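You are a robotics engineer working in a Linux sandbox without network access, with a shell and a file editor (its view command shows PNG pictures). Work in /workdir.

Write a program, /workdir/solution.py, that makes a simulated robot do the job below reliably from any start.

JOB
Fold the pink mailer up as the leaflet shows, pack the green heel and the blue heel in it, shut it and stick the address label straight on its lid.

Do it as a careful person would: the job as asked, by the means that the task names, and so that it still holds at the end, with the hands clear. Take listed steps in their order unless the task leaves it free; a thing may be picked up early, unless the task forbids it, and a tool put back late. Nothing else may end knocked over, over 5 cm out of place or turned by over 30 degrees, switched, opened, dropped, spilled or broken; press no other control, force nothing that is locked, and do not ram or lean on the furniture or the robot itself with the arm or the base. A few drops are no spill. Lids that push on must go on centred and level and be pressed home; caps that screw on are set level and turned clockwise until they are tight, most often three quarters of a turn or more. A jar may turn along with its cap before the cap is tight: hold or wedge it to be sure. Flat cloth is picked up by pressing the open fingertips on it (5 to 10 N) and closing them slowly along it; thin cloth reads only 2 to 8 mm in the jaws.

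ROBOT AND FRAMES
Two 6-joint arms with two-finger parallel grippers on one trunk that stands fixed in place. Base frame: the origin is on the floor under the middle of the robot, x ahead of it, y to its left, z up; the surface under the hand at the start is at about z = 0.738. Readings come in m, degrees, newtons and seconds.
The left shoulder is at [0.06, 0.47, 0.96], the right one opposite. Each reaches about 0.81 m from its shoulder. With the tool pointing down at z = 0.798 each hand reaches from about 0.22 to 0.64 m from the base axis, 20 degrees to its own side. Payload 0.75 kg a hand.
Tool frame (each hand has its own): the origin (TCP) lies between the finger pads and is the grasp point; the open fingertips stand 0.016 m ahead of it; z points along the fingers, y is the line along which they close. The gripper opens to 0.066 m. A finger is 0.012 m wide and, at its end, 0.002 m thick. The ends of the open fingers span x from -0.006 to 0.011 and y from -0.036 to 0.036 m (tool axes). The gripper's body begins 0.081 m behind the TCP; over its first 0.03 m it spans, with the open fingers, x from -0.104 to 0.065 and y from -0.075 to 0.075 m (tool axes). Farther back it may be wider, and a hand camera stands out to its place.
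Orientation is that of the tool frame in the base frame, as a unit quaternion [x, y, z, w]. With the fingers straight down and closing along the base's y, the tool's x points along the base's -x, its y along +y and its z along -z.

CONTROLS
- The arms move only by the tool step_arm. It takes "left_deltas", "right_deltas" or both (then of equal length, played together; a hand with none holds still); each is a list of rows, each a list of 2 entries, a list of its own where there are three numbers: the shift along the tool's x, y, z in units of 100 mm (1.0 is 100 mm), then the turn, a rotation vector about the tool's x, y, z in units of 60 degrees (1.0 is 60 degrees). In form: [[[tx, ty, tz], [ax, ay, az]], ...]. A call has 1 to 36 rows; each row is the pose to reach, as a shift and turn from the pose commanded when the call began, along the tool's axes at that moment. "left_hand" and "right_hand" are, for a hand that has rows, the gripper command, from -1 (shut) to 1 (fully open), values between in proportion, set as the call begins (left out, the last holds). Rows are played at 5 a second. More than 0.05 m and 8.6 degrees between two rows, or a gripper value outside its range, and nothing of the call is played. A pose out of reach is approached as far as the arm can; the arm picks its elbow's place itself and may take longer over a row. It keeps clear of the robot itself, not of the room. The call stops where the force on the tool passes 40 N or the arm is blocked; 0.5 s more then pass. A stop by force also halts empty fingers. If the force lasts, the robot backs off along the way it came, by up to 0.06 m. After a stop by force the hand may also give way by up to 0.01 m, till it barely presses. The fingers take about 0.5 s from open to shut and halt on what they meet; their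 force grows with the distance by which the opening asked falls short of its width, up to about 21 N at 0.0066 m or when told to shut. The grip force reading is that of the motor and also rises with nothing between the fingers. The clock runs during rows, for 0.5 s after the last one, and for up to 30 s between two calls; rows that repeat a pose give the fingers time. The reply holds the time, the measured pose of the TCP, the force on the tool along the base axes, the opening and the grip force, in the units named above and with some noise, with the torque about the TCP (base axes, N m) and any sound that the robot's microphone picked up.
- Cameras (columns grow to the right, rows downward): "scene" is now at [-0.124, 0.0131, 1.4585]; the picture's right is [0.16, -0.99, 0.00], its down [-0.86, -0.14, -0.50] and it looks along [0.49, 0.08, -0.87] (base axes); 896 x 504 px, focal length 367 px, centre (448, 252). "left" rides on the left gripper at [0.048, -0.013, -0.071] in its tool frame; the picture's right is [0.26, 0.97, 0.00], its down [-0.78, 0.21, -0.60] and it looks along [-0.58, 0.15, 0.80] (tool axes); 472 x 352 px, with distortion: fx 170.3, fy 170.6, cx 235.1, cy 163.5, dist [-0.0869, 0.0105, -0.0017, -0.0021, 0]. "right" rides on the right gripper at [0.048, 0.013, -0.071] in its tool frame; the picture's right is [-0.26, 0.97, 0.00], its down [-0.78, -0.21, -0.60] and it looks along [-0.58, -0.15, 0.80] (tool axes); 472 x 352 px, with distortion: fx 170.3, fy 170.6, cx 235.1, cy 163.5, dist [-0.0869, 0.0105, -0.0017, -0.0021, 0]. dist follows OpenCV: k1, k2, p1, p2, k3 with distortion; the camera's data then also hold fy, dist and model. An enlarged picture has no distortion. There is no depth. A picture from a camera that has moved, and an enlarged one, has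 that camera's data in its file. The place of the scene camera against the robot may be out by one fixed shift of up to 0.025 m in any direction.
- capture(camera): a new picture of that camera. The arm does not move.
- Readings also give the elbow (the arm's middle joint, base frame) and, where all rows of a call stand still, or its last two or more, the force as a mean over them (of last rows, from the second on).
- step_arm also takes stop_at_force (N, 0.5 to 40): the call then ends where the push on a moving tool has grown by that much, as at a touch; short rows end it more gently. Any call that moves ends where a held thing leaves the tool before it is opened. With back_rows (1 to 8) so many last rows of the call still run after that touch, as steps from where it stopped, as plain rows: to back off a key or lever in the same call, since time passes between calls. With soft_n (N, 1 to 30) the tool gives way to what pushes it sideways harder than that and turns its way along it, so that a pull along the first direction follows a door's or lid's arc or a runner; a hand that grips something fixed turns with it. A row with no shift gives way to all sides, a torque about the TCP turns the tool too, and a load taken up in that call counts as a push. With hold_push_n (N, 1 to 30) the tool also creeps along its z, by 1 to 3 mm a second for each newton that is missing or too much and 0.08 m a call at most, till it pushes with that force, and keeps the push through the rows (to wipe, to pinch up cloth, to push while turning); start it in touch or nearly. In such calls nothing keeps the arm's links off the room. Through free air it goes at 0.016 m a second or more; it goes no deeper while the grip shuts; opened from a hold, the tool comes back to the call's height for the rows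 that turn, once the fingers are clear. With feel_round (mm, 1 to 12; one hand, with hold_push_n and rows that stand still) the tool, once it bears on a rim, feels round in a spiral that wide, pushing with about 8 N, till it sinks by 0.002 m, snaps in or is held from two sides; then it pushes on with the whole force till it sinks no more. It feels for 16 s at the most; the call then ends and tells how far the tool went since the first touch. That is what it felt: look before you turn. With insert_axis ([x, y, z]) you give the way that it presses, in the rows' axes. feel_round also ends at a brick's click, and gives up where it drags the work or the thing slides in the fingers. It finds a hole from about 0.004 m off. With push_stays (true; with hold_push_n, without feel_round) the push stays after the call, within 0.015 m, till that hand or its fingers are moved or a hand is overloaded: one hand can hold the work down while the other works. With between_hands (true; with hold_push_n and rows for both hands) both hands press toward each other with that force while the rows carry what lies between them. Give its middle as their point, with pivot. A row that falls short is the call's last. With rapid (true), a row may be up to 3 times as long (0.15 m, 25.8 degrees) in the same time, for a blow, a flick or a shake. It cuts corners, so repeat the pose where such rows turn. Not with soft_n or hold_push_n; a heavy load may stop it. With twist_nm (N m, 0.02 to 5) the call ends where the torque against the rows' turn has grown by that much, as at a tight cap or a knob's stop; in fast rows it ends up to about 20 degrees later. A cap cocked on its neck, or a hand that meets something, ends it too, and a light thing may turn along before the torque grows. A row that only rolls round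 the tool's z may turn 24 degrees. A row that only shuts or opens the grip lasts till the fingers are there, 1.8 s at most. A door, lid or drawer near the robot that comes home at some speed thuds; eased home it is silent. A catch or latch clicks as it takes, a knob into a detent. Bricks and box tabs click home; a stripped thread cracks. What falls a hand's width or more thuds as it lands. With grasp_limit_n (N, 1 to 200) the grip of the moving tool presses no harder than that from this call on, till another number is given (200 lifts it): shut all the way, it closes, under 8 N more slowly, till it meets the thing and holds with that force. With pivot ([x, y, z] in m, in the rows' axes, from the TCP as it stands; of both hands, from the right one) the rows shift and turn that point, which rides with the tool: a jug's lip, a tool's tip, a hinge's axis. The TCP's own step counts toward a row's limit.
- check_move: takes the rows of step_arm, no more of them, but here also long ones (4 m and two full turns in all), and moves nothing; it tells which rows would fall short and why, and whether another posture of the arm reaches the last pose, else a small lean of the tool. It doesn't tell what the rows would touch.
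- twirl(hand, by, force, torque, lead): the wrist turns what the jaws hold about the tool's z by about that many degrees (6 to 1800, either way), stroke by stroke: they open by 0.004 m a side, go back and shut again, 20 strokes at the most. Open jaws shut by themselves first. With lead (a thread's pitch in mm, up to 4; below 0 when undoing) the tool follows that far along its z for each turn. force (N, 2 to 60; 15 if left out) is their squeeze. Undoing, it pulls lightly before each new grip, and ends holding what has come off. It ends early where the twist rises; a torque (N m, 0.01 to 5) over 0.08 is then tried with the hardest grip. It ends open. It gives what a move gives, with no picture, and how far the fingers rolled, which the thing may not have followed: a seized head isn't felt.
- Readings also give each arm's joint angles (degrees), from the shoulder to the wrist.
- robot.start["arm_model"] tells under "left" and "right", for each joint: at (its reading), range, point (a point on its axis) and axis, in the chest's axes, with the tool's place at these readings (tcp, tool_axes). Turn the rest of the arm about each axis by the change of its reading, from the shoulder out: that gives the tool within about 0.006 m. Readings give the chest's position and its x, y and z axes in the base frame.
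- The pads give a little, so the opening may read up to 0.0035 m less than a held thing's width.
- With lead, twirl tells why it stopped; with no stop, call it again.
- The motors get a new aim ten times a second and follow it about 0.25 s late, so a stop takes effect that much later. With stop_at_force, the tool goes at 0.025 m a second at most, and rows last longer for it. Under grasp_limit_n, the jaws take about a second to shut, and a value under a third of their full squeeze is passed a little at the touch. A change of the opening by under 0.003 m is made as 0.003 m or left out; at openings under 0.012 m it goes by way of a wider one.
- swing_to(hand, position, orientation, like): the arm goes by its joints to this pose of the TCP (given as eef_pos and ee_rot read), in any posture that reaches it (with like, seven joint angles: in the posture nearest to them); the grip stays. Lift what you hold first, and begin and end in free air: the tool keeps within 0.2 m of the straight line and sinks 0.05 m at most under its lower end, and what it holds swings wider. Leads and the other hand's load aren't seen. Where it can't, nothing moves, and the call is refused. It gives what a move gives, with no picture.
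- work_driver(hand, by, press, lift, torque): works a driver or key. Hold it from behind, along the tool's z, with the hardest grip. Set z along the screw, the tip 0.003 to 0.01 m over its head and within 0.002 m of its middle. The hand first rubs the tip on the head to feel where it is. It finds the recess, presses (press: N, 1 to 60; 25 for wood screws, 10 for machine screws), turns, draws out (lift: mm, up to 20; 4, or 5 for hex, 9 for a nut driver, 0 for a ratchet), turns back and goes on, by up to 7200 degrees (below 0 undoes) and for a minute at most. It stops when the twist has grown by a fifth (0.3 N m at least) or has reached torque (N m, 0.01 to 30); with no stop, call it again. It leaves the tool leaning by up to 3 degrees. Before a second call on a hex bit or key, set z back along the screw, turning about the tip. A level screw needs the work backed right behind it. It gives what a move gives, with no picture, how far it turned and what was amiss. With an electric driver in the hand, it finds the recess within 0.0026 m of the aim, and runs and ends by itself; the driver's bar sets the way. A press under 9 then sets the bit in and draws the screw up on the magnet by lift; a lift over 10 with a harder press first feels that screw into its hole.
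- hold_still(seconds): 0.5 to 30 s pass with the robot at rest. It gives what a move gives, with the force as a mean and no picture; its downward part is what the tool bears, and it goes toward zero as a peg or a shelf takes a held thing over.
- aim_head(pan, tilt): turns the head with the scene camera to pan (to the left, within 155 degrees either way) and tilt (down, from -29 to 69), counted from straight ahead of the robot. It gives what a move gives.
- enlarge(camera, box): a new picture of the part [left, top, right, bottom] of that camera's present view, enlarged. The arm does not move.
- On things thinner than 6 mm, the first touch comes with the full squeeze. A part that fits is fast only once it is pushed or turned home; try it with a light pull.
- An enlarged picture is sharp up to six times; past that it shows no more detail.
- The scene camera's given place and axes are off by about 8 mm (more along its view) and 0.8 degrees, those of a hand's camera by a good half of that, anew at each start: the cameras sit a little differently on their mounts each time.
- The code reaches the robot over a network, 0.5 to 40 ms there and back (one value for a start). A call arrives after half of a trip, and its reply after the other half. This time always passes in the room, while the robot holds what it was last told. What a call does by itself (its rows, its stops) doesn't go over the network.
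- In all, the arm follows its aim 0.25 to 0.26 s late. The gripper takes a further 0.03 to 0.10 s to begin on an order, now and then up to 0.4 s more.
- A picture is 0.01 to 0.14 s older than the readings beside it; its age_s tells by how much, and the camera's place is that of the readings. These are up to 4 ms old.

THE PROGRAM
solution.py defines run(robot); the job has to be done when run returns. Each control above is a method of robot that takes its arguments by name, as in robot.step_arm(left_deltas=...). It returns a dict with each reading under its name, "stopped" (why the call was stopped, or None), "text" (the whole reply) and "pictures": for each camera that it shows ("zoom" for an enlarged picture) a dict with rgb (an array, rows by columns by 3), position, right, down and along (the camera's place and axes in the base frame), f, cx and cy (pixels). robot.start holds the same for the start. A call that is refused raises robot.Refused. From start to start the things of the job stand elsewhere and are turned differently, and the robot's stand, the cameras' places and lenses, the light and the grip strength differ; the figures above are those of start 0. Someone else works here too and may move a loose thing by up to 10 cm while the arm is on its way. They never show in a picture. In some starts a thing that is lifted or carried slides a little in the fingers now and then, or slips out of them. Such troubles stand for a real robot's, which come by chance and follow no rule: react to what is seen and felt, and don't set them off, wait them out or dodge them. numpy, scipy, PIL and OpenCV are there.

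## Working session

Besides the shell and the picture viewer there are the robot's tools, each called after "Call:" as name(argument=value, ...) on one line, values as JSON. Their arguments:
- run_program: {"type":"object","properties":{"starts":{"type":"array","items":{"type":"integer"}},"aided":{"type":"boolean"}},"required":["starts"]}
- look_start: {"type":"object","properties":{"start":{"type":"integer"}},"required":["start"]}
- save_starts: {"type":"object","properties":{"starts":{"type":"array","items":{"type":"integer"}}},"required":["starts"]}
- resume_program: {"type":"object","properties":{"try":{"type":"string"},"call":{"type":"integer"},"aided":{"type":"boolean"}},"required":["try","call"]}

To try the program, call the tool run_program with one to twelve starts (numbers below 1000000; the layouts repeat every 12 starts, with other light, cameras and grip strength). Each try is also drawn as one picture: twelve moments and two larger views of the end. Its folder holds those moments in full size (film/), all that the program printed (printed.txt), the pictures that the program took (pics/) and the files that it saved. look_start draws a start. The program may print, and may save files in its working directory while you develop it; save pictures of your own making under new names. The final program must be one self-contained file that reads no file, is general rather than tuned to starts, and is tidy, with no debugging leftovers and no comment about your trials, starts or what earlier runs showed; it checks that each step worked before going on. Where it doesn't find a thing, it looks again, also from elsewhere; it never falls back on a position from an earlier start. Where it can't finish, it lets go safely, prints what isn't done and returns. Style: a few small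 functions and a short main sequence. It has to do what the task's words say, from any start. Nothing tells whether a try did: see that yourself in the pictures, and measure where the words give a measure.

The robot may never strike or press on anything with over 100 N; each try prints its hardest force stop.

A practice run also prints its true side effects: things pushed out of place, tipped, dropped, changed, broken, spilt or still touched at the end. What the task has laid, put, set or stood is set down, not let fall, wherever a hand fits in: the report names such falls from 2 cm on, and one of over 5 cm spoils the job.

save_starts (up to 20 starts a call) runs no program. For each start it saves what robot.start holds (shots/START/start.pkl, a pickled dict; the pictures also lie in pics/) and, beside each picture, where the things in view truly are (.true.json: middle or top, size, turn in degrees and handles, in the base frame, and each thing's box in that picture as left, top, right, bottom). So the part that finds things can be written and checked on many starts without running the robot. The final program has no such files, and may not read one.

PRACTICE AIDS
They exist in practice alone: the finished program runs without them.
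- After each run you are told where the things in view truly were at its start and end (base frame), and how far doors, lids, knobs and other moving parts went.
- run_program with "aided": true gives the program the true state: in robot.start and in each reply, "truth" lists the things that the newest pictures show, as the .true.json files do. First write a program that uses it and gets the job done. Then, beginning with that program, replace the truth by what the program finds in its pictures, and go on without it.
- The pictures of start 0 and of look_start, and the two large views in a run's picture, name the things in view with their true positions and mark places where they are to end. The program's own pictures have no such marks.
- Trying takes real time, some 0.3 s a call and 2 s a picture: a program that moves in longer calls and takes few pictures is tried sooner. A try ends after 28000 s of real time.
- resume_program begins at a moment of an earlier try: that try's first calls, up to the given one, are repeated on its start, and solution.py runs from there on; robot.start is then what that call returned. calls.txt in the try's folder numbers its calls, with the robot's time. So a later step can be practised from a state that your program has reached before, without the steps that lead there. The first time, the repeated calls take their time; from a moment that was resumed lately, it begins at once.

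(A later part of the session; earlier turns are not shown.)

```bash
cd /workdir && ls dev runs && wc -l dev/*.py
```

```text
dev:
004_start16.pkl
004_start3.pkl
base0.py
build.py
calfit.py
calfit2.py
clash.py
d_dev.py
dry.py
e1.py
e10.py
e11.py
e12.py
e2.py
e3.py
e4.py
e5.py
e6.py
e7.py
e8.py
e9.py
flat.py
kfit.py
kfit2.py
kfit3.py
kfit4.py
kin.py
lay.py
lib.py
mont.py
p1_math.py
p25_box.py
p2_rig.py
p3_see.py
p5_moves.py
plate.py
rect.py
s2.py
servo.py
show.sh
t1.py
tips.py
x_common.py

runs:
002_start0
003_start0
004_start16
004_start3
005_start3
006_start3
007_start3
008_start3
009_start3
010_start3
011_start3
012_start3
013_start3
014_start3
015_start3
016_start3
017_start3
018_start3
019_start3
020_start3
021_start3
022_start3
023_start3
024_start3
025_start3
026_start3
027_start3
028_start3
029_start3
030_start3
031_start3
032_start3
033_start3
034_start3
    10 dev/base0.py
    12 dev/build.py
    34 dev/calfit.py
    34 dev/calfit2.py
    35 dev/clash.py
   135 dev/d_dev.py
    22 dev/dry.py
    37 dev/e1.py
    31 dev/e10.py
    33 dev/e11.py
    26 dev/e12.py
    16 dev/e2.py
    15 dev/e3.py
    16 dev/e4.py
    14 dev/e5.py
    27 dev/e6.py
    18 dev/e7.py
    14 dev/e8.py
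    29 dev/e9.py
    66 dev/flat.py
    14 dev/kfit.py
    20 dev/kfit2.py
    17 dev/kfit3.py
    10 dev/kfit4.py
    52 dev/kin.py
    18 dev/lay.py
   824 dev/lib.py
    16 dev/mont.py
   140 dev/p1_math.py
    45 dev/p25_box.py
   171 dev/p2_rig.py
    96 dev/p3_see.py
   205 dev/p5_moves.py
    16 dev/plate.py
    16 dev/rect.py
     8 dev/s2.py
    32 dev/servo.py
     5 dev/t1.py
    16 dev/tips.py
    29 dev/x_common.py
  2374 total
```

```bash
cd /workdir/dev && cat p1_math.py p2_rig.py p25_box.py
```

```text
import cv2
import numpy as np
from scipy.ndimage import map_coordinates
from scipy.optimize import least_squares
from scipy.spatial.transform import Rotation

inv, norm, rad, deg = np.linalg.inv, np.linalg.norm, np.radians, np.degrees


class Failed(Exception):
    """A step could not be done."""


# ---------------------------------------------------------------- geometry

def vec(*a):
    return np.array(a, float)


def unit(v):
    return np.asarray(v, float) / norm(v)


def turn(rotvec):
    return cv2.Rodrigues(np.array(rotvec, float))[0]


def rx(a):
    c, s = np.cos(a), np.sin(a)
    return np.array([[1, 0, 0], [0, c, -s], [0, s, c]])


def ry(a):
    c, s = np.cos(a), np.sin(a)
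    return np.array([[c, 0, s], [0, 1, 0], [-s, 0, c]])


def rz(a):
    c, s = np.cos(a), np.sin(a)
    return np.array([[c, -s, 0], [s, c, 0], [0, 0, 1]])


def rotvec(M):
    return Rotation.from_matrix(M).as_rotvec()


def pose(p=(0, 0, 0), M=np.eye(3)):
    T = np.eye(4)
    T[:3, :3], T[:3, 3] = M, p
    return T


def small(x):
    """The pose made of a shift and a rotation vector."""
    return pose(x[:3], turn(x[3:6]))


def apply(T, points):
    return points @ T[:3, :3].T + T[:3, 3]


def axes(z, y):
    """Tool axes with the fingers along z, closing as nearly as may be along y."""
    z = unit(z)
    y = unit(y - z * (z @ y))
    return np.column_stack([np.cross(y, z), y, z])


def blend(A, B, t):
    return pose(A[:3, 3] * (1 - t) + B[:3, 3] * t, A[:3, :3] @ turn(t * rotvec(A[:3, :3].T @ B[:3, :3])))


def steps(A, B, step, degrees=6):
    angle = deg(norm(rotvec(A[:3, :3].T @ B[:3, :3])))
    return int(np.ceil(max(norm(A[:3, 3] - B[:3, 3]) / step, angle / degrees, 1)))


def line(A, B, step=0.03):
    n = steps(A, B, step)
    return [blend(A, B, (i + 1) / n) for i in range(n)]


# ---------------------------------------------------------------- arms

SIDE = {'left': -1, 'right': 1}
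TOOL = np.array([[0, 0, 1], [0, 1, 0], [-1, 0, 0.]])
TIP = pose((0.0035, 0, 0.016))
LIMITS = rad([[-175, 175], [-104, 70], [18, 175], [-175, 175], [-105, 126], [-175, 175]])


def shoulder(side):
    return vec(0.06, -0.47 * side, 0.96)


def links(side, q):
    """The tool's pose, and a point and a direction of each joint's axis."""
    p, waist = shoulder(side), rz(side * q[0])
    upper = waist @ ry(q[1])
    fore = upper @ ry(q[2] - np.pi / 2)
    roll = fore @ rx(side * q[3])
    hand = roll @ ry(q[4])
    elbow = p + upper @ vec(0.06, 0, 0.3)
    wrist = elbow + 0.3 * fore[:, 0]
    T = pose(wrist + 0.2 * hand[:, 0], hand @ rx(side * q[5]) @ TOOL)
    return T, np.array([p, p, elbow, wrist, wrist, wrist]), np.array(
        [side * waist[:, 2], upper[:, 1], fore[:, 1], side * fore[:, 0], roll[:, 1], side * hand[:, 0]])


def fk(side, q):
    return links(side, q)[0]


def ik(side, T, near):
    w = T[:3, 3] - 0.2 * T[:3, 2] - shoulder(side)
    a, bend = np.hypot(0.06, 0.3), np.arctan2(0.06, 0.3)
    d = np.clip(norm(w), 0.05, a + 0.2999)
    waist = np.arctan2(w[1], w[0])
    q1 = np.arctan2(np.hypot(w[0], w[1]), w[2]) - np.arccos((a * a + d * d - 0.09) / (2 * a * d)) - bend
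    q2 = np.pi - np.arccos((a * a + 0.09 - d * d) / (0.6 * a)) + bend
    N = (rz(waist) @ ry(q1 + q2 - np.pi / 2)).T @ T[:3, :3] @ TOOL.T
    both = [vec(side * waist, q1, q2, side * np.arctan2(k * N[1, 0], -k * N[2, 0]),
                k * np.arccos(np.clip(N[0, 0], -1, 1)), side * np.arctan2(k * N[0, 1], k * N[0, 2])) for k in (1, -1)]
    return min(both, key=lambda q: abs(q[3] - near[3]) + abs(q[4] - near[4]))


def slack(q):
    """Degrees left to the nearest joint limit."""
    return deg(min((q - LIMITS[:, 0]).min(), (LIMITS[:, 1] - q).min()))


def jacobian(side, q):
    T, points, dirs = links(side, q)
    return np.cross(dirs, apply(T, TIP[:3, 3]) - points).T


def weight(side, q):
    """The torque of the arm's own weight at each joint."""
    T, points, dirs = links(side, q)
    masses = [(1, points[2], 0.7), (2, points[3], 0.7), (5, T[:3, 3] - 0.11 * T[:3, 2] - 0.01 * T[:3, 0], 0.7)]
    return sum(np.cross(dirs, p - points)[:, 2] * -9.81 * m * (np.arange(6) <= last) for last, p, m in masses)


# How far each joint rests off its command: fixed sag, sag per load, friction, friction per load.
SERVO = rad([[0, 0.2, 0, 0, 0, 0], [0, 0.14, 0.12, 0.2, 0.2, 0], [0.17, 0.7, 0.4, 0.2, 0.25, 0.2], [0, 0.047, 0.04, 0, 0, 0]])
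GIVE = rad([0.3, 0.14, 0.13, 1.15, 0.45, 0])


class Arm:
    """One arm: how its readings relate to the truth, and how it trails its command."""

    def __init__(self, name):
        self.name, self.side = name, SIDE[name]
        self.error = np.zeros(18)
        self.servo = SERVO.copy()
        self.offset, self.push = np.zeros(3), np.zeros(3)
        self.command = self.goal = self.aim = self.q = self.width = None
        self.way = np.zeros(6)

    def base(self, error):
        return pose(shoulder(self.side)) @ small(error[6:12]) @ pose(-shoulder(self.side))

    def tool(self, q, error):
        return self.base(error) @ fk(self.side, q + error[:6])

    def tip(self, q=None):
        """The true pose of the point midway between the fingertips."""
        return self.tool(self.q if q is None else q, self.error) @ TIP

    def posture(self, tip):
        """Joint angles for a tip pose, with the wrist the way round that leaves the most room."""
        T = inv(self.base(self.error)) @ tip @ inv(TIP)
        both = [ik(self.side, T, vec(0, 0, 0, 0, k * 9, 0)) - self.error[:6] for k in (1, -1)]
        return min(both, key=lambda q: abs(q[3]) + 0.3 * abs(q[5]) + 9 * (slack(np.r_[q[:2], 1, q[3:]]) < 12))

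    def follow(self, tip, near):
        """The joints close to near that put the tip in place; its direction gives way at a limit or a straight wrist."""
        q, base = near.copy(), self.base(self.error)
        target = inv(base) @ tip
        for _ in range(12):
            T, points, dirs = links(self.side, q + self.error[:6])
            T = T @ TIP
            over = np.clip(q, LIMITS[:, 0] + 0.07, LIMITS[:, 1] - 0.07) - q
            J = np.vstack([np.cross(dirs, T[:3, 3] - points).T * 200, dirs.T, np.eye(6) * 0.08, np.diag(over != 0) * 3])
            e = np.r_[(target[:3, 3] - T[:3, 3]) * 200, rotvec(target[:3, :3] @ T[:3, :3].T), (near - q) * 0.08, over * 3]
            step = np.linalg.lstsq(J, e, rcond=None)[0]
            q += step * min(1, 0.3 / (abs(step).max() + 1e-9))
            if abs(step).max() < 2e-4:
                break
        return q

    def order(self, q, way):
        """The pose to command so that the joints come to q, moving in the directions way."""
        return fk(self.side, q - (self.servo * self.loads(q, way)).sum(0) + GIVE * (self.push @ jacobian(self.side, q)))

    def loads(self, q, way):
        torque = weight(self.side, q)
        return np.array([np.ones(6), torque, -way, -way * abs(torque)])

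    def rows(self, commands):
        moves = [inv(self.command) @ T for T in commands]
        self.command = commands[-1]
        return [[(D[:3, 3] * 10).tolist(), (rotvec(D[:3, :3]) * 3 / np.pi).tolist()] for D in moves]


class Rig:
    """The robot, moved by true fingertip poses."""

    def __init__(self, robot):
        self.robot = robot
        self.left, self.right = Arm('left'), Arm('right')
        self.arms = (self.left, self.right)
        self.heard = []
        self.note(robot.start)

    def note(self, reply):
        self.reply = reply
        for arm in self.arms:
            if arm.name + '_eef_pos' in reply:
                read = np.delete(rad(reply[arm.name + '_joint angles']), 2)
                M = Rotation.from_quat(reply[arm.name + '_ee_rot']).as_matrix()
                arm.q = ik(arm.side, pose(reply[arm.name + '_eef_pos'], M), read)
                arm.width, arm.squeeze = reply[arm.name + '_width'], reply[arm.name + '_grip_force']
                arm.force = vec(*reply[arm.name + '_ft_force'])
        return reply

    def swing(self, arm, q):
        arm.command, arm.aim, arm.goal = arm.order(q, np.zeros(6)), q, arm.tip(q)
        arm.offset = np.zeros(3)
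        self.note(self.robot.swing_to(
            hand=arm.name, position=arm.command[:3, 3].tolist(), like=np.insert(deg(q), 2, 0).tolist(),
            orientation=Rotation.from_matrix(arm.command[:3, :3]).as_quat().tolist()))

    def send(self, plans, grips=None, force=200):
        """Plays joint paths, {arm: (joints, ways)}, of equal length."""
        orders = {arm: [arm.command] for arm in plans}
        for row in zip(*([arm.order(*step) for step in zip(*plan)] for arm, plan in plans.items())):
            n = max(steps(done[-1], T, 0.045, 8) for done, T in zip(orders.values(), row))
            for done, T in zip(orders.values(), row):
                done += [blend(done[-1], T, (i + 1) / n) for i in range(n)]
        for i in range(1, len(done), 36):
            call = {arm.name + '_deltas': arm.rows(done[i:i + 36]) for arm, done in orders.items()}
            call.update({arm.name + '_hand': float(np.clip(w / 0.033 - 1, -1, 1)) for arm, w in (grips or {}).items()})
            reply = self.note(self.robot.step_arm(**call, **({'grasp_limit_n': force} if grips else {})))
            self.trace(plans, reply)
            if reply['stopped'] or 'out of reach' in reply['text']:
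                raise Failed(reply['stopped'] or 'a pose was out of reach')

    def trace(self, plans, reply):
        pass

    def play(self, paths, grips=None, rest=1):
        """Runs the tips along paths, {arm: poses}; a shorter path waits at its end."""
        routes = {}
        for arm, path in paths.items():
            routes[arm] = [arm.aim]
            for T in path:
                q = arm.follow(pose(arm.offset) @ T, routes[arm][-1])
                if slack(q) < -2 or norm(rotvec(arm.tip(q)[:3, :3].T @ T[:3, :3])) > rad(12):
                    raise Failed(f'the {arm.name} hand cannot reach {T[:3, 3].round(3)} {deg(q).round()}')
                routes[arm].append(q)
            arm.goal = path[-1]
        self.run({arm: route[1:] for arm, route in routes.items()}, grips, rest)

    def run(self, routes, grips=None, rest=1):
        count, plans = max(map(len, routes.values())) + rest, {}
        for arm, route in routes.items():
            joints, ways = route + route[-1:] * (count - len(route)), []
            for q in joints:
                arm.way, arm.aim = np.clip(arm.way + (q - arm.aim) / rad(0.05), -1, 1), q
                ways.append(arm.way)
            plans[arm] = (joints, ways)
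        self.send(plans, grips)

    def travel(self, arm, T, grip=None):
        """A free move, even in the joints."""
        arm.offset = np.zeros(3)
        q = arm.follow(T, arm.posture(T))
        n = int(max(steps(arm.goal, T, 0.028), deg(abs(q - arm.aim).max()) / 6) * 1.2) + 1
        arm.goal = T
        self.run({arm: list(np.linspace(arm.aim, q, n + 1)[1:])}, None if grip is None else {arm: grip})

    def go(self, arm, *poses, step=0.03, grip=None, rest=1):
        path = [arm.goal]
        for T in poses:
            path += line(path[-1], T, step)
        self.play({arm: path[1:]}, None if grip is None else {arm: grip}, rest)

    def grip(self, arm, width, rows=4, force=200):
        self.send({arm: ([arm.aim] * rows, [arm.way] * rows)}, {arm: width}, force)

    def other(self, arm):
        return self.left if arm is self.right else self.right

    def fingertip(self, arm, finger=0):
        return apply(inv(self.box) @ arm.tip(), vec(0, finger * arm.width / 2, 0)) * 1000

    def miss(self, arm):
        return arm.tip()[:3, 3] - arm.goal[:3, 3]

    def settle(self, arm, within=0.0008):
        """Takes out what friction has left of the way, in free air."""
        for _ in range(4):
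            if norm(self.miss(arm)) < within:
                break
            arm.offset = arm.offset - 0.8 * self.miss(arm)
            self.play({arm: [arm.goal]})

    def picture(self, camera, box=(0, 0, 472, 352)):
        reply = self.robot.enlarge(camera=camera, box=[int(b) for b in box])
        self.reply = reply
        return View(reply['pictures']['zoom'])


# ---------------------------------------------------------------- the mailer
# Its frame is in mm: the origin is on the table under the floor's middle, x to the right, y toward the lid.

X, Y, Z = np.eye(3)
# Each panel: the panel it hangs on, a point of its crease, the way it sticks out, its outline on the right half.
MIDDLE_PANELS = {
    'floor': (None, (0, 0), Y, [(88.3, -54), (88.3, 54)]),
    'front': ('floor', (0, -54), -Y, [(85, -54), (85, -114), (13, -114)]),
    'back': ('floor', (0, 54), Y, [(85, 54), (85, 115.3)]),
    'lid': ('back', (0, 115.3), Y, [(77, 115.3), (77, 220)]),
    'tuck': ('lid', (0, 220), Y, [(72.2, 220), (72.2, 252), (70.5, 260.4), (65.8, 267.6), (58.6, 272.3), (50.2, 274)])}
SIDE_PANELS = {
    'front ear': ('front', (85, 0), [(85, -112.5), (109, -110.5), (134, -96.3), (134, -60.5), (130, -56.7), (85, -56.7)]),
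    'back ear': ('back', (85, 0), [(85, 56.7), (130, 56.7), (134, 60.5), (134, 96.3), (109, 110.5), (85, 112.5)]),
    'outer': ('floor', (88.3, 0), [(88.3, -55.3), (149.2, -55.3), (149.2, 55.3), (88.3, 55.3)]),
    'top': ('outer', (149.2, 0), [(149.2, -51.5), (156, -51.2), (156, 51.2), (149.2, 51.5)]),
    'inner': ('top', (156, 0), [(156, -51.2), (214, -48), (214, 48), (156, 51.2)]),
    'wing': ('lid', (77, 0), [(77, 117), (87, 119), (95, 123), (105, 131), (115, 142.5), (128.3, 162), (128.3, 194.5), (77, 213)])}


def panel_table():
    """Every panel, named as (kind, side), with its parent, crease, outward way and corners."""
    table = {}
    for kind, (parent, crease, out, half) in MIDDLE_PANELS.items():
        corners = half + [(-x, y) for x, y in half[::-1]]
        table[kind, 0] = (parent and (parent, 0), vec(*crease, 1.5), out, np.array([(*p, 1.5) for p in corners]))
    for side in (-1, 1):
        for kind, (parent, crease, corners) in SIDE_PANELS.items():
            table[kind, side] = ((parent, side * (parent in SIDE_PANELS)), vec(side * crease[0], 0, 1.5), side * X,
                                 np.array([(side * x, y, 1.5) for x, y in corners]))
    return table


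PANELS = panel_table()


def folded(angles):
    """Where each panel of the flat blank goes when its creases stand at these angles."""
    places = {None: np.eye(4)}
    for name, (parent, crease, out, _) in PANELS.items():
        M = turn(np.cross(out, Z) * rad(angles.get(name, 0)))
        places[name] = places[parent] @ pose(crease - M @ crease, M)
    return places
```

```bash
cd /workdir/dev && cat p5_moves.py d_dev.py x_common.py e12.py build.py show.sh
```

```text
# ---------------------------------------------------------------- moves on the mailer

OPEN = 66


def sd(a):
    return np.sin(rad(a))


def cd(a):
    return np.cos(rad(a))


def up(T, mm):
    return pose((0, 0, mm / 1000)) @ T


def hand(frame, p, lean, close, finger=0, width=OPEN):
    """A tip pose in mm of the frame. The hand leans by (x, y) degrees; finger = +-1 puts that finger's tip at p."""
    M = turn(np.cross(Z, rad(vec(*lean[:2], 0)))) @ axes(-Z, close)
    return frame @ pose((vec(*p) - finger * width / 2 * M[:, 1]) / 1000, M)


def rest_pose(arm):
    return hand(np.eye(4), (300, -400 * arm.side, 1000), (0, 0), arm.side * X)


def bear(rig, arms, force):
    """Adjusts the downward push of hands that stand on the card."""
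    for _ in range(4):
        arms = [arm for arm in arms if abs(arm.force[2] - force) > 3]
        for arm in arms:
            arm.push[2] -= 0.7 * (force - arm.force[2])
        if arms:
            rig.play({arm: [arm.goal] for arm in arms}, rest=2)


def press(rig, arm, T, force, width=OPEN, high=100):
    rig.travel(arm, up(T, high), grip=width / 1000)
    rig.go(arm, up(T, 6))
    rig.settle(arm)
    arm.push = vec(0, 0, -0.6 * force)
    rig.go(arm, T, step=0.002, rest=2)
    bear(rig, [arm], force)


def hold(rig, arm, x, y, lean, force=20, width=OPEN):
    """Holds the card down with both fingertips."""
    press(rig, arm, hand(rig.box, (x, y, 3.5 + 4.8 * sd(lean)), (arm.side * lean, 0), arm.side * Y), force, width)


def lift_off(rig, arm, mm=100):
    arm.push = np.zeros(3)
    rig.go(arm, arm.goal, up(arm.goal, 10), up(arm.goal, mm))


def slide(rig, target, pressing, force, carrying=()):
    """Drags the mailer to target under the pressing hands, a short way at a time."""
    start, tips = rig.box, {arm: arm.goal for arm in (*pressing, *carrying)}
    legs = steps(start, target, 0.03, 12)
    for leg in range(legs):
        boxes = [blend(start, target, (leg + (i + 1) / 4) / legs) for i in range(4)]
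        paths = {arm: [pose(apply(B @ inv(start), T[:3, 3]), T[:3, :3]) for B in boxes] for arm, T in tips.items()}
        for arm in pressing:
            arm.push[:2] = 0.4 * force * unit(paths[arm][-1][:2, 3] - arm.goal[:2, 3] + 1e-9)
        rig.play(paths, rest=0)
        rig.mark('leg', *pressing)
        bear(rig, pressing, force)
    for arm in pressing:
        arm.push[:2] = 0
    rig.box = target


def prise(rig, arm, hinge, out, length, close, angle, force):
    """Lifts a flat flap by the friction of one fingertip that the gripper presses against its edge."""
    finger, holder, way = np.sign(close @ out), rig.other(arm), rig.box[:3, :3] @ out

    def at(a, gap, z=0):
        return hand(rig.box, hinge + (length * cd(a) + gap) * out + (length * sd(a) + z) * Z, 6 * out, close, finger)
    rig.travel(arm, at(0, 4, 90), grip=OPEN / 1000)
    rig.go(arm, at(0, 4, 6))
    rig.settle(arm)
    arm.push = -3 * Z
    rig.go(arm, at(0, 4), step=0.002)
    rig.mark('landed', arm)
    arm.push, holder.push[:2] = -2 * Z - force * way, force * way[:2]
    rig.play({arm: [at(0, 1.5)], holder: [holder.goal]})
    rig.grip(arm, 0, force=force)
    rig.mark('edge', *rig.arms)
    reached = 0
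    for a in range(6, angle + 12, 6):
        arm.push = -force * (way * cd(a) + Z * sd(a))
        rig.go(arm, at(a, 1.5), step=0.002, rest=0)
        rig.mark(f'arc{a}', arm)
        if arm.width < 0.003 or arm.squeeze < 0.5:
            break
        reached = deg(np.arcsin(min(rig.fingertip(arm, finger)[2] / length, 1)))
        if reached > angle:
            break
    arm.push, holder.push[:2] = np.zeros(3), 0
    rig.play({arm: line(arm.goal, at(0, 6, length * sd(reached) + 5), 0.006), holder: [holder.goal]}, {arm: OPEN / 1000})
    return reached


def behind(hinge, out, length, a):
    """Where a fingertip stands to push a flap from behind at angle a."""
    if a < 90:
        depth = np.interp(a, (40, 90), (20, 10))
        return hinge + ((length + 1.5) * cd(a) + 1.5 * sd(a) - 0.3 * depth * cd(a)) * out + max(length * sd(a) - depth, 5) * Z
    return hinge + ((length - 10) * cd(a) + 1.5 * sd(a)) * out + ((length - 10) * sd(a) + 1.5 - 1.5 * cd(a)) * Z


def grip_tuck(rig):
    arm, hinge = rig.left, vec(50, 220, 0)
    path = [hinge + (0, 60, 40), hinge + (0, 60, 6)] + [behind(hinge, Y, 54, a) for a in range(18, 80, 10)]
    rig.go(arm, *[hand(rig.box, p, (0, 12), -Y, -1) for p in path], step=0.008)
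    rig.go(arm, hand(rig.box, hinge + (0, 32 * cd(78), 32 * sd(78)), (0, 12), -Y), grip=0, step=0.011, rest=4)
    rig.mark('pinch', arm)
    if arm.width < 0.0005:
        raise Failed('the tuck is not in the fingers')


def carry_tuck(rig, stages):
    """Moves the pinched tuck through stages: the angles of the floor about its front crease, the back wall, the tuck."""
    for floor, back, tuck in stages:
        places = folded({('front', 0): floor, ('back', 0): back, ('tuck', 0): tuck})
        p = apply(inv(places['front', 0]), apply(places['tuck', 0], vec(50, 252, 1.5)) + places['back', 0][:3, 1])
        rig.go(rig.left, hand(rig.box, p, (0, 90 - floor - back - tuck), -Y), step=0.012, rest=0)
        rig.mark(f'carry{floor},{back}', rig.left)


def flatten_back(rig):
    arm, hinge = rig.left, vec(0, 54, 0)

    def at(a):
        p = behind(hinge, Y, np.interp(a, (110, 150), (166, 110)), a) + np.interp(a, (90, 130), (6, 0)) * Y
        return hand(rig.box, p, (0, 0), -Y)
    rig.travel(arm, up(at(52), 110), grip=0)
    rig.go(arm, *map(at, (52, *range(60, 171, 10), 175)), step=0.015, rest=2)
    rig.mark('flat', arm)
    rig.go(arm, *map(at, range(170, 79, -10)), up(at(80), 70))


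def flatten_front(rig, arm):
    hinge, close = vec(arm.side * 35, -54, 0), arm.side * Y

    def at(a, width, z=0):
        return hand(rig.box, behind(hinge, -Y, 60, a) + z * Z, (arm.side * 15, -11), close, -arm.side, width)
    start = pose(rig.box[:3, 1] * -0.003) @ at(10, OPEN, 1)
    rig.travel(arm, up(start, 70), grip=OPEN / 1000)
    rig.go(arm, up(start, 30))
    rig.settle(arm, 0.0015)
    rig.go(arm, start, *[at(a, OPEN) for a in range(20, 101, 10)], step=0.008)
    rig.mark('front up', arm)
    rig.go(arm, *[at(a, OPEN) for a in (80, 60, 40)], at(40, OPEN, 45))
    rig.go(arm, at(35, 0, 45), grip=0)
    rig.go(arm, at(35, 0, 15), *[at(a, 0, 4 * (a < 90)) for a in (*range(50, 171, 10), 173)], step=0.008, rest=2)
    rig.mark('front flat', arm)
    rig.go(arm, *[at(a, 0) for a in range(170, 69, -20)], at(70, 0, 40))


# An ear's angle, the hand's lean outward and backward, its twist, the fingertip's height and its gap from the ear.
EAR_WAYS = {
    1: [(-8, 36, 7, 28, 17, 3), (25, 36, 6, 30, 18, 5), (60, 35, -5, 30, 23, 7), (90, 32, -14, 30, 27, 7),
        (120, 25, -24, 30, 31, 6), (150, 20, -28, 30, 32, 5), (175, 15, -28, 30, 32, 3)],
    -1: [(-8, 25, -8, -30, 16, 3), (25, 28, -8, -30, 16, 5), (60, 32, -5, -35, 19, 7), (90, 30, -5, -40, 22, 7),
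         (120, 22, -3, -45, 22, 7), (150, 15, 3, -45, 22, 7), (175, 12, 10, -45, 22, 5)]}


def ear_pose(frame, side, wall, angle):
    angles, *columns = np.transpose(EAR_WAYS[wall])
    out, back, twist, z, gap = (np.interp(angle, angles, column) for column in columns)
    p = vec(side * (85 + 38 * cd(angle) + gap * sd(angle)), wall * (54 - 38 * sd(angle) + gap * cd(angle)), z)
    return hand(frame, p, (side * out, back), rz(rad(side * twist)) @ Y * side, side * wall, 40)


def fold_ear(rig, arm, wall):
    """Swings an ear of the front (-1) or back (1) wall right round, so that it springs back to square."""
    def at(angle):
        return ear_pose(rig.box, arm.side, wall, angle)
    outside = pose(rig.box[:3, 0] * arm.side * 0.035) @ up(at(-8), 20)
    rig.travel(arm, pose(rig.box[:3, 0] * arm.side * 0.03) @ up(outside, 60), grip=0.04)
    rig.go(arm, outside, at(-8))
    for angles in ((5, 20, 35), (50, 65, 80, 95), (110, 125, 140), (155, 175)):
        rig.go(arm, *map(at, angles), step=0.006)
        rig.mark(f'ear{angles[-1]}', arm)
    rig.go(arm, *map(at, range(160, 69, -15)), pose(rig.box[:3, 0] * arm.side * 0.08) @ up(at(70), 70))


def move_heel(rig, heel, place):
    arm = rig.left
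    grasp = min((hand(heel, (0, 0, 5), (0, 0), k * Y) for k in (1, -1)), key=lambda T: abs(arm.posture(T)[5]))
    drop = min((hand(place, (0, 0, 5), (0, 0), k * Y) for k in (1, -1)), key=lambda T: abs(arm.posture(T)[5]))
    rig.travel(arm, up(grasp, 80), grip=OPEN / 1000)
    rig.go(arm, up(grasp, 25))
    rig.settle(arm, 0.0015)
    rig.go(arm, grasp, step=0.008)
    rig.grip(arm, 0)
    rig.mark('heel', arm)
    rig.go(arm, up(grasp, 60), up(drop, 60), up(drop, 10))
    rig.go(arm, drop, step=0.004)
    rig.grip(arm, OPEN / 1000)
    rig.go(arm, up(drop, 80))


# ---------------------------------------------------------------- DEV
import pickle, base64, zlib, time
np.set_printoptions(precision=1, suppress=True, linewidth=200)
_print = print


def print(*a):
    with open('log.txt', 'a') as f:
        _print(*a, file=f)


def ints(v): return '(' + ','.join(str(int(round(x))) for x in v) + ')'


NAMES = ['front wall', 'back wall', 'lid', 'tuck flap'] + [s + ' ' + n for s in ('left', 'right') for n in ('front ear', 'back ear', 'outer wall', 'wall top', 'inner wall', 'lid wing')]
SHORT = ['F', 'B', 'L', 'T'] + [s + n for s in 'lr' for n in ('fe', 'be', 'o', 't', 'i', 'w')]


PIV = {'': (0, 0), ' front wall': (0, -54), ' back wall': (0, 54), ' right outer wall': (88.3, 0), ' left outer wall': (-88.3, 0)}
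CEN = {' front wall': (0, -84), ' lid': (0, 167.6), ' right outer wall': (118.75, 0), ' left outer wall': (-118.75, 0), ' right inner wall': (185, 0), ' left inner wall': (-185, 0), ' back wall': (0, 84.65)}


def true_box(reply):
    tr = {t['name']: t for t in reply.get('truth') or []}
    if 'pink mailer' not in tr: return None
    m = tr['pink mailer']
    pairs = [(v, tr['pink mailer' + k].get('pivot', m['centre'])[:2]) for k, v in PIV.items() if 'pink mailer' + k in tr]
    pairs += [(v, tr['pink mailer' + k]['centre'][:2]) for k, v in CEN.items() if 'pink mailer' + k in tr and abs(tr['pink mailer' + k]['centre'][2] - m['centre'][2]) < .0015 and abs(tr['pink mailer' + k]['now']) < 2]
    A, B = np.array(pairs, float).transpose(1, 0, 2)
    x = least_squares(lambda x: np.r_[(A @ rz(x[2])[:2, :2].T + x[:2] - B * 1000).ravel(), deg(x[2]) - m['yaw']], vec(*m['centre'][:2], rad(m['yaw']) / 1000) * 1000).x
    return flat_pose(x[0] / 1000, x[1] / 1000, x[2], m['centre'][2] - 0.0015)


class DevRig(Rig):
    calls = 0
    log = []
    verbose = False

    def trace(self, plans, reply):
        self.log.append(({a.name: (a.q.copy(), a.aim.copy(), a.way.copy(), a.command.copy(), a.offset.copy(), a.force.copy()) for a in plans}))
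        for l in reply['text'].split('\n'):
            if not l.startswith(('left_', 'right_', 'chest', 'head', 'clock', 'right joints', 'left joints')):
                print('   !', l[:150])

    def say(self, tag, *arms, truth=True):
        s = tag
        B = inv(self.box)
        for a in arms:
            s += f' | {a.name[0]} {ints(apply(B, a.tip()[:3, 3]) * 1000)} m{ints(B[:3, :3] @ self.miss(a) * 1000)} F{ints(B[:3, :3] @ a.force)} w{a.width * 1000:.1f} g{getattr(a, "squeeze", 0)}'
        if truth:
            tr = {t['name'].replace('pink mailer ', ''): t for t in self.reply.get('truth') or []}
            s += ' | ' + ' '.join(f"{k}{tr[n]['now']:.0f}" for n, k in zip(NAMES, SHORT) if n in tr and abs(tr[n]['now']) > 0.6)
            if 'pink mailer' in tr:
                m = tr['pink mailer']
                E = B @ true_box(self.reply)
                s += f" | off {E[0, 3] * 1000:.1f} {E[1, 3] * 1000:.1f} {deg(np.arctan2(E[1, 0], E[0, 0])):.1f}" + (f" t{m['tilt']}" if m['tilt'] else '')
        print(s)

    quiet = ()

    def mark(self, tag, *arms):
        if not tag.startswith(self.quiet): self.say(tag, *arms)

    def locate(self, tag='look', at=(0, 40, 40), w=130):
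        self.shot(tag, at=at, w=w); retrue(self)

    def shot(self, tag, *arms, at=(0, 40, 40), w=110, cam='scene'):
        if cam == 'scene':
            u = self.scene.pixels(apply(inv(self.scene.camera) @ self.box, vec(*at) / 1000))
            v = self.picture('scene', (u[0] - w, u[1] - w * 9 / 16, u[0] + w, u[1] + w * 9 / 16))
        else:
            v = self.picture(cam)
        DevRig.n = getattr(DevRig, 'n', 0) + 1
        cv2.imwrite(f's{DevRig.n:02d}_{tag.replace(" ", "_")}.jpg', v.rgb[..., ::-1].astype(np.uint8))
        self.say(tag, *arms)
        return v

    def save(self, name):
        state = {k: v for k, v in self.__dict__.items() if k not in ('robot', 'reply')}
        if 'scene' in state:
            self.scene.rgb = None
        pickle.dump(zlib.compress(pickle.dumps({k: ({'_obj': type(v).__name__, **v.__dict__} if hasattr(v, '__dict__') else v) for k, v in state.items() if k != 'arms'})), open(f'state_{name}.pkl', 'wb'))
        _print('STATE', name, 'after call', self.robot.count)

    def load(self):
        for k, v in pickle.loads(zlib.decompress(base64.b64decode(STATE))).items():
            if isinstance(v, dict) and '_obj' in v:
                o = globals()[v['_obj']].__new__(globals()[v['_obj']])
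                o.__dict__.update({a: b for a, b in v.items() if a != '_obj'})
                v = o
            setattr(self, k, v)
        self.arms = (self.left, self.right)
        for a in self.arms:
            a.servo = getattr(a, 'servo', SERVO.copy())
            a.offset = getattr(a, 'offset', np.zeros(3)); a.push = getattr(a, 'push', np.zeros(3))
            a.goal = getattr(a, 'goal', a.tip(a.aim))
        if type(self.robot._r).__name__ == 'Fake':
            self.robot._r.attach(self)


class Counted:
    def __init__(self, robot, count=0):
        self._r, self.count, self.start, self.Refused = robot, count, robot.start, robot.Refused

    def __getattr__(self, k):
        f = getattr(self._r, k)

        def call(**kw):
            self.count += 1
            return f(**kw)
        return call


def at(rig, p, point, close, finger=0, width=0.0):
    """Tip pose in box mm; finger = +-1 puts that finger's tip at p."""
    M = axes(vec(*point), vec(*close))
    return rig.box @ pose(vec(*p) / 1000 - finger * width / 2 * M[:, 1], M)




def guarded(body):
    def run(robot):
        rig = DevRig(Counted(robot, COUNT))
        if STATE: rig.load()
        try:
            body(rig, *rig.arms)
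        except (Failed, robot.Refused) as e:
            print('FAILED', e)
            if type(robot).__name__ == 'Fake': raise
            rig.shot('failed', *rig.arms)
        pickle.dump(rig.log, open('log.pkl', 'wb'))
    return run

def Bv(rig, *v): return rig.box[:3, :3] @ vec(*v)
def tipof(rig, A, finger=0): return apply(inv(rig.box) @ A.tip(), vec(0, finger * A.width / 2, 0)) * 1000
def retrue(rig):
    b = true_box(rig.reply)
    if b is None: print('# no truth'); return
    b[2, 3] = rig.box[2, 3]; rig.box = b
def home(arm):
    return pose((0.30, -0.40 * arm.side, 1.0), axes(vec(0, 0, -1), vec(0, 1, 0)))

def lookflat(rig, A):
    v = rig.picture(A.name)
    cam = A.tool(A.q, A.error) @ small(A.error[12:]) @ inv(fk(A.side, A.q)) @ v.camera
    b = true_box(rig.reply)
    seen, share = fit_flat(v, inv(cam) @ (rig.box if b is None else b))
    T = cam @ seen
    rig.box = flat_pose(*T[:2, 3], np.arctan2(T[1, 0], T[0, 0]), rig.box[2, 3])
    print('look', round(share, 2), T[:3, 3] * 1000, round(deg(np.arctan2(T[1, 0], T[0, 0])), 1))

KEYS = [('front', 0), ('back', 0), ('lid', 0), ('tuck', 0)] + [(k, s) for s in (-1, 1) for k in ('front ear', 'back ear', 'outer', 'top', 'inner', 'wing')]
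def true_angles(rig):
    tr = {t['name'].replace('pink mailer ', ''): t for t in rig.reply.get('truth') or []}
    rig.ang = {**getattr(rig, 'ang', {}), **{k: tr[n]['now'] for n, k in zip(NAMES, KEYS) if n in tr}}
    return rig.ang
def onpanel(rig, A, finger, name):
    b = true_box(rig.reply)
    if b is None: b = rig.box
    b[2, 3] = rig.box[2, 3]
    return apply(inv(folded(true_angles(rig))[name]), apply(inv(b) @ A.tip(), vec(0, finger * A.width / 2, 0)) * 1000)

@guarded
def run(rig, L, R):
    z = rig.box[2, 3]; rig.quiet = ('leg', 'landed', 'carry')
    carry_tuck(rig, [(0, 5, 73), (0, 15, 66), (0, 30, 55), (0, 45, 42), (0, 62, 30), (0, 75, 20), (0, 90, 10), (0, 105, 0), (0, 120, -10), (0, 134, -20)])
    rig.shot('top', L, at=(0, 40, 60), w=130)
    carry_tuck(rig, [(0, 110, 5), (0, 90, 20), (0, 75, 30), (0, 64, 33)])
    lift_off(rig, R, 50); rig.locate()
    for _ in range(2):
        rig.box = flat_pose(0.36, 0.13, rad(-90), z) if _ == 0 else rig.box
        if _ == 0: carry_tuck(rig, [(0, 60, 33)])
        else: carry_tuck(rig, [(0, 64, 33)])
        rig.locate()
    rig.save('c')
    hold(rig, R, 60, -76, 28, 26, 24); rig.locate(); rig.save('d')
    rig.quiet = ()
    carry_tuck(rig, [(10, 62, 30), (20, 62, 25), (35, 62, 15), (52, 62, 5)])
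    rig.shot('tip', L, at=(0, 0, 80), w=130); rig.quiet = ('carry',)
    carry_tuck(rig, [(35, 62, 15), (20, 62, 25)])
    lift_off(rig, R, 50)
    carry_tuck(rig, [(10, 62, 30), (0, 62, 35)])
    rig.grip(L, 0.066); rig.go(L, up(L.goal, 50)); rig.locate(); rig.save('e')
    rig.go(R, pose((0, -.1, 0)) @ R.goal); hold(rig, R, 178, 0, 15, 24); rig.locate()
    flatten_back(rig); rig.locate(); rig.save('f')
    rig.travel(L, rest_pose(L))
    fold_ear(rig, L, 1); rig.locate(); rig.save('g')
"""build.py exp.py [run_dir state_name]: concatenates the parts into ../solution.py"""
import sys, glob, base64, pickle, re, os
os.chdir(os.path.dirname(os.path.abspath(__file__)))
src=''.join(open(f).read() for f in sorted(glob.glob('p[0-9]*_*.py'),key=lambda f:f.split('_')[0].ljust(4,'0')))+open('d_dev.py').read()+open('x_common.py').read()
if len(sys.argv)>2:
    run=sys.argv[2]
    n=re.findall(rf'STATE {sys.argv[3]} after call (\d+)',open(f'../runs/{run}/printed.txt').read())[-1]
    src+=f"\nSTATE={base64.b64encode(pickle.load(open(f'../runs/{run}/state_{sys.argv[3]}.pkl','rb')))!r}\nCOUNT={n}\n"
    print('resume',run,'call',n)
else: src+="\nSTATE=None\nCOUNT=0\n"
open('lib.py','w').write(src)
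open('../solution.py','w').write(src+open(sys.argv[1]).read())
#!/bin/bash
# show.sh [cols] [width] [glob]: log and montage of the newest run
cd /workdir; d=runs/$(ls -t runs | head -1); echo $d; cut -c1-230 $d/log.txt 2>/dev/null; grep -A12 Traceback $d/printed.txt | tail -4
rm -f pics/m.png; ls $d/s[0-9]*.jpg >/dev/null 2>&1 && python3 dev/mont.py pics/m.png ${1:-4} ${2:-420} $(ls $d/${3:-s[0-9]*}.jpg)
```

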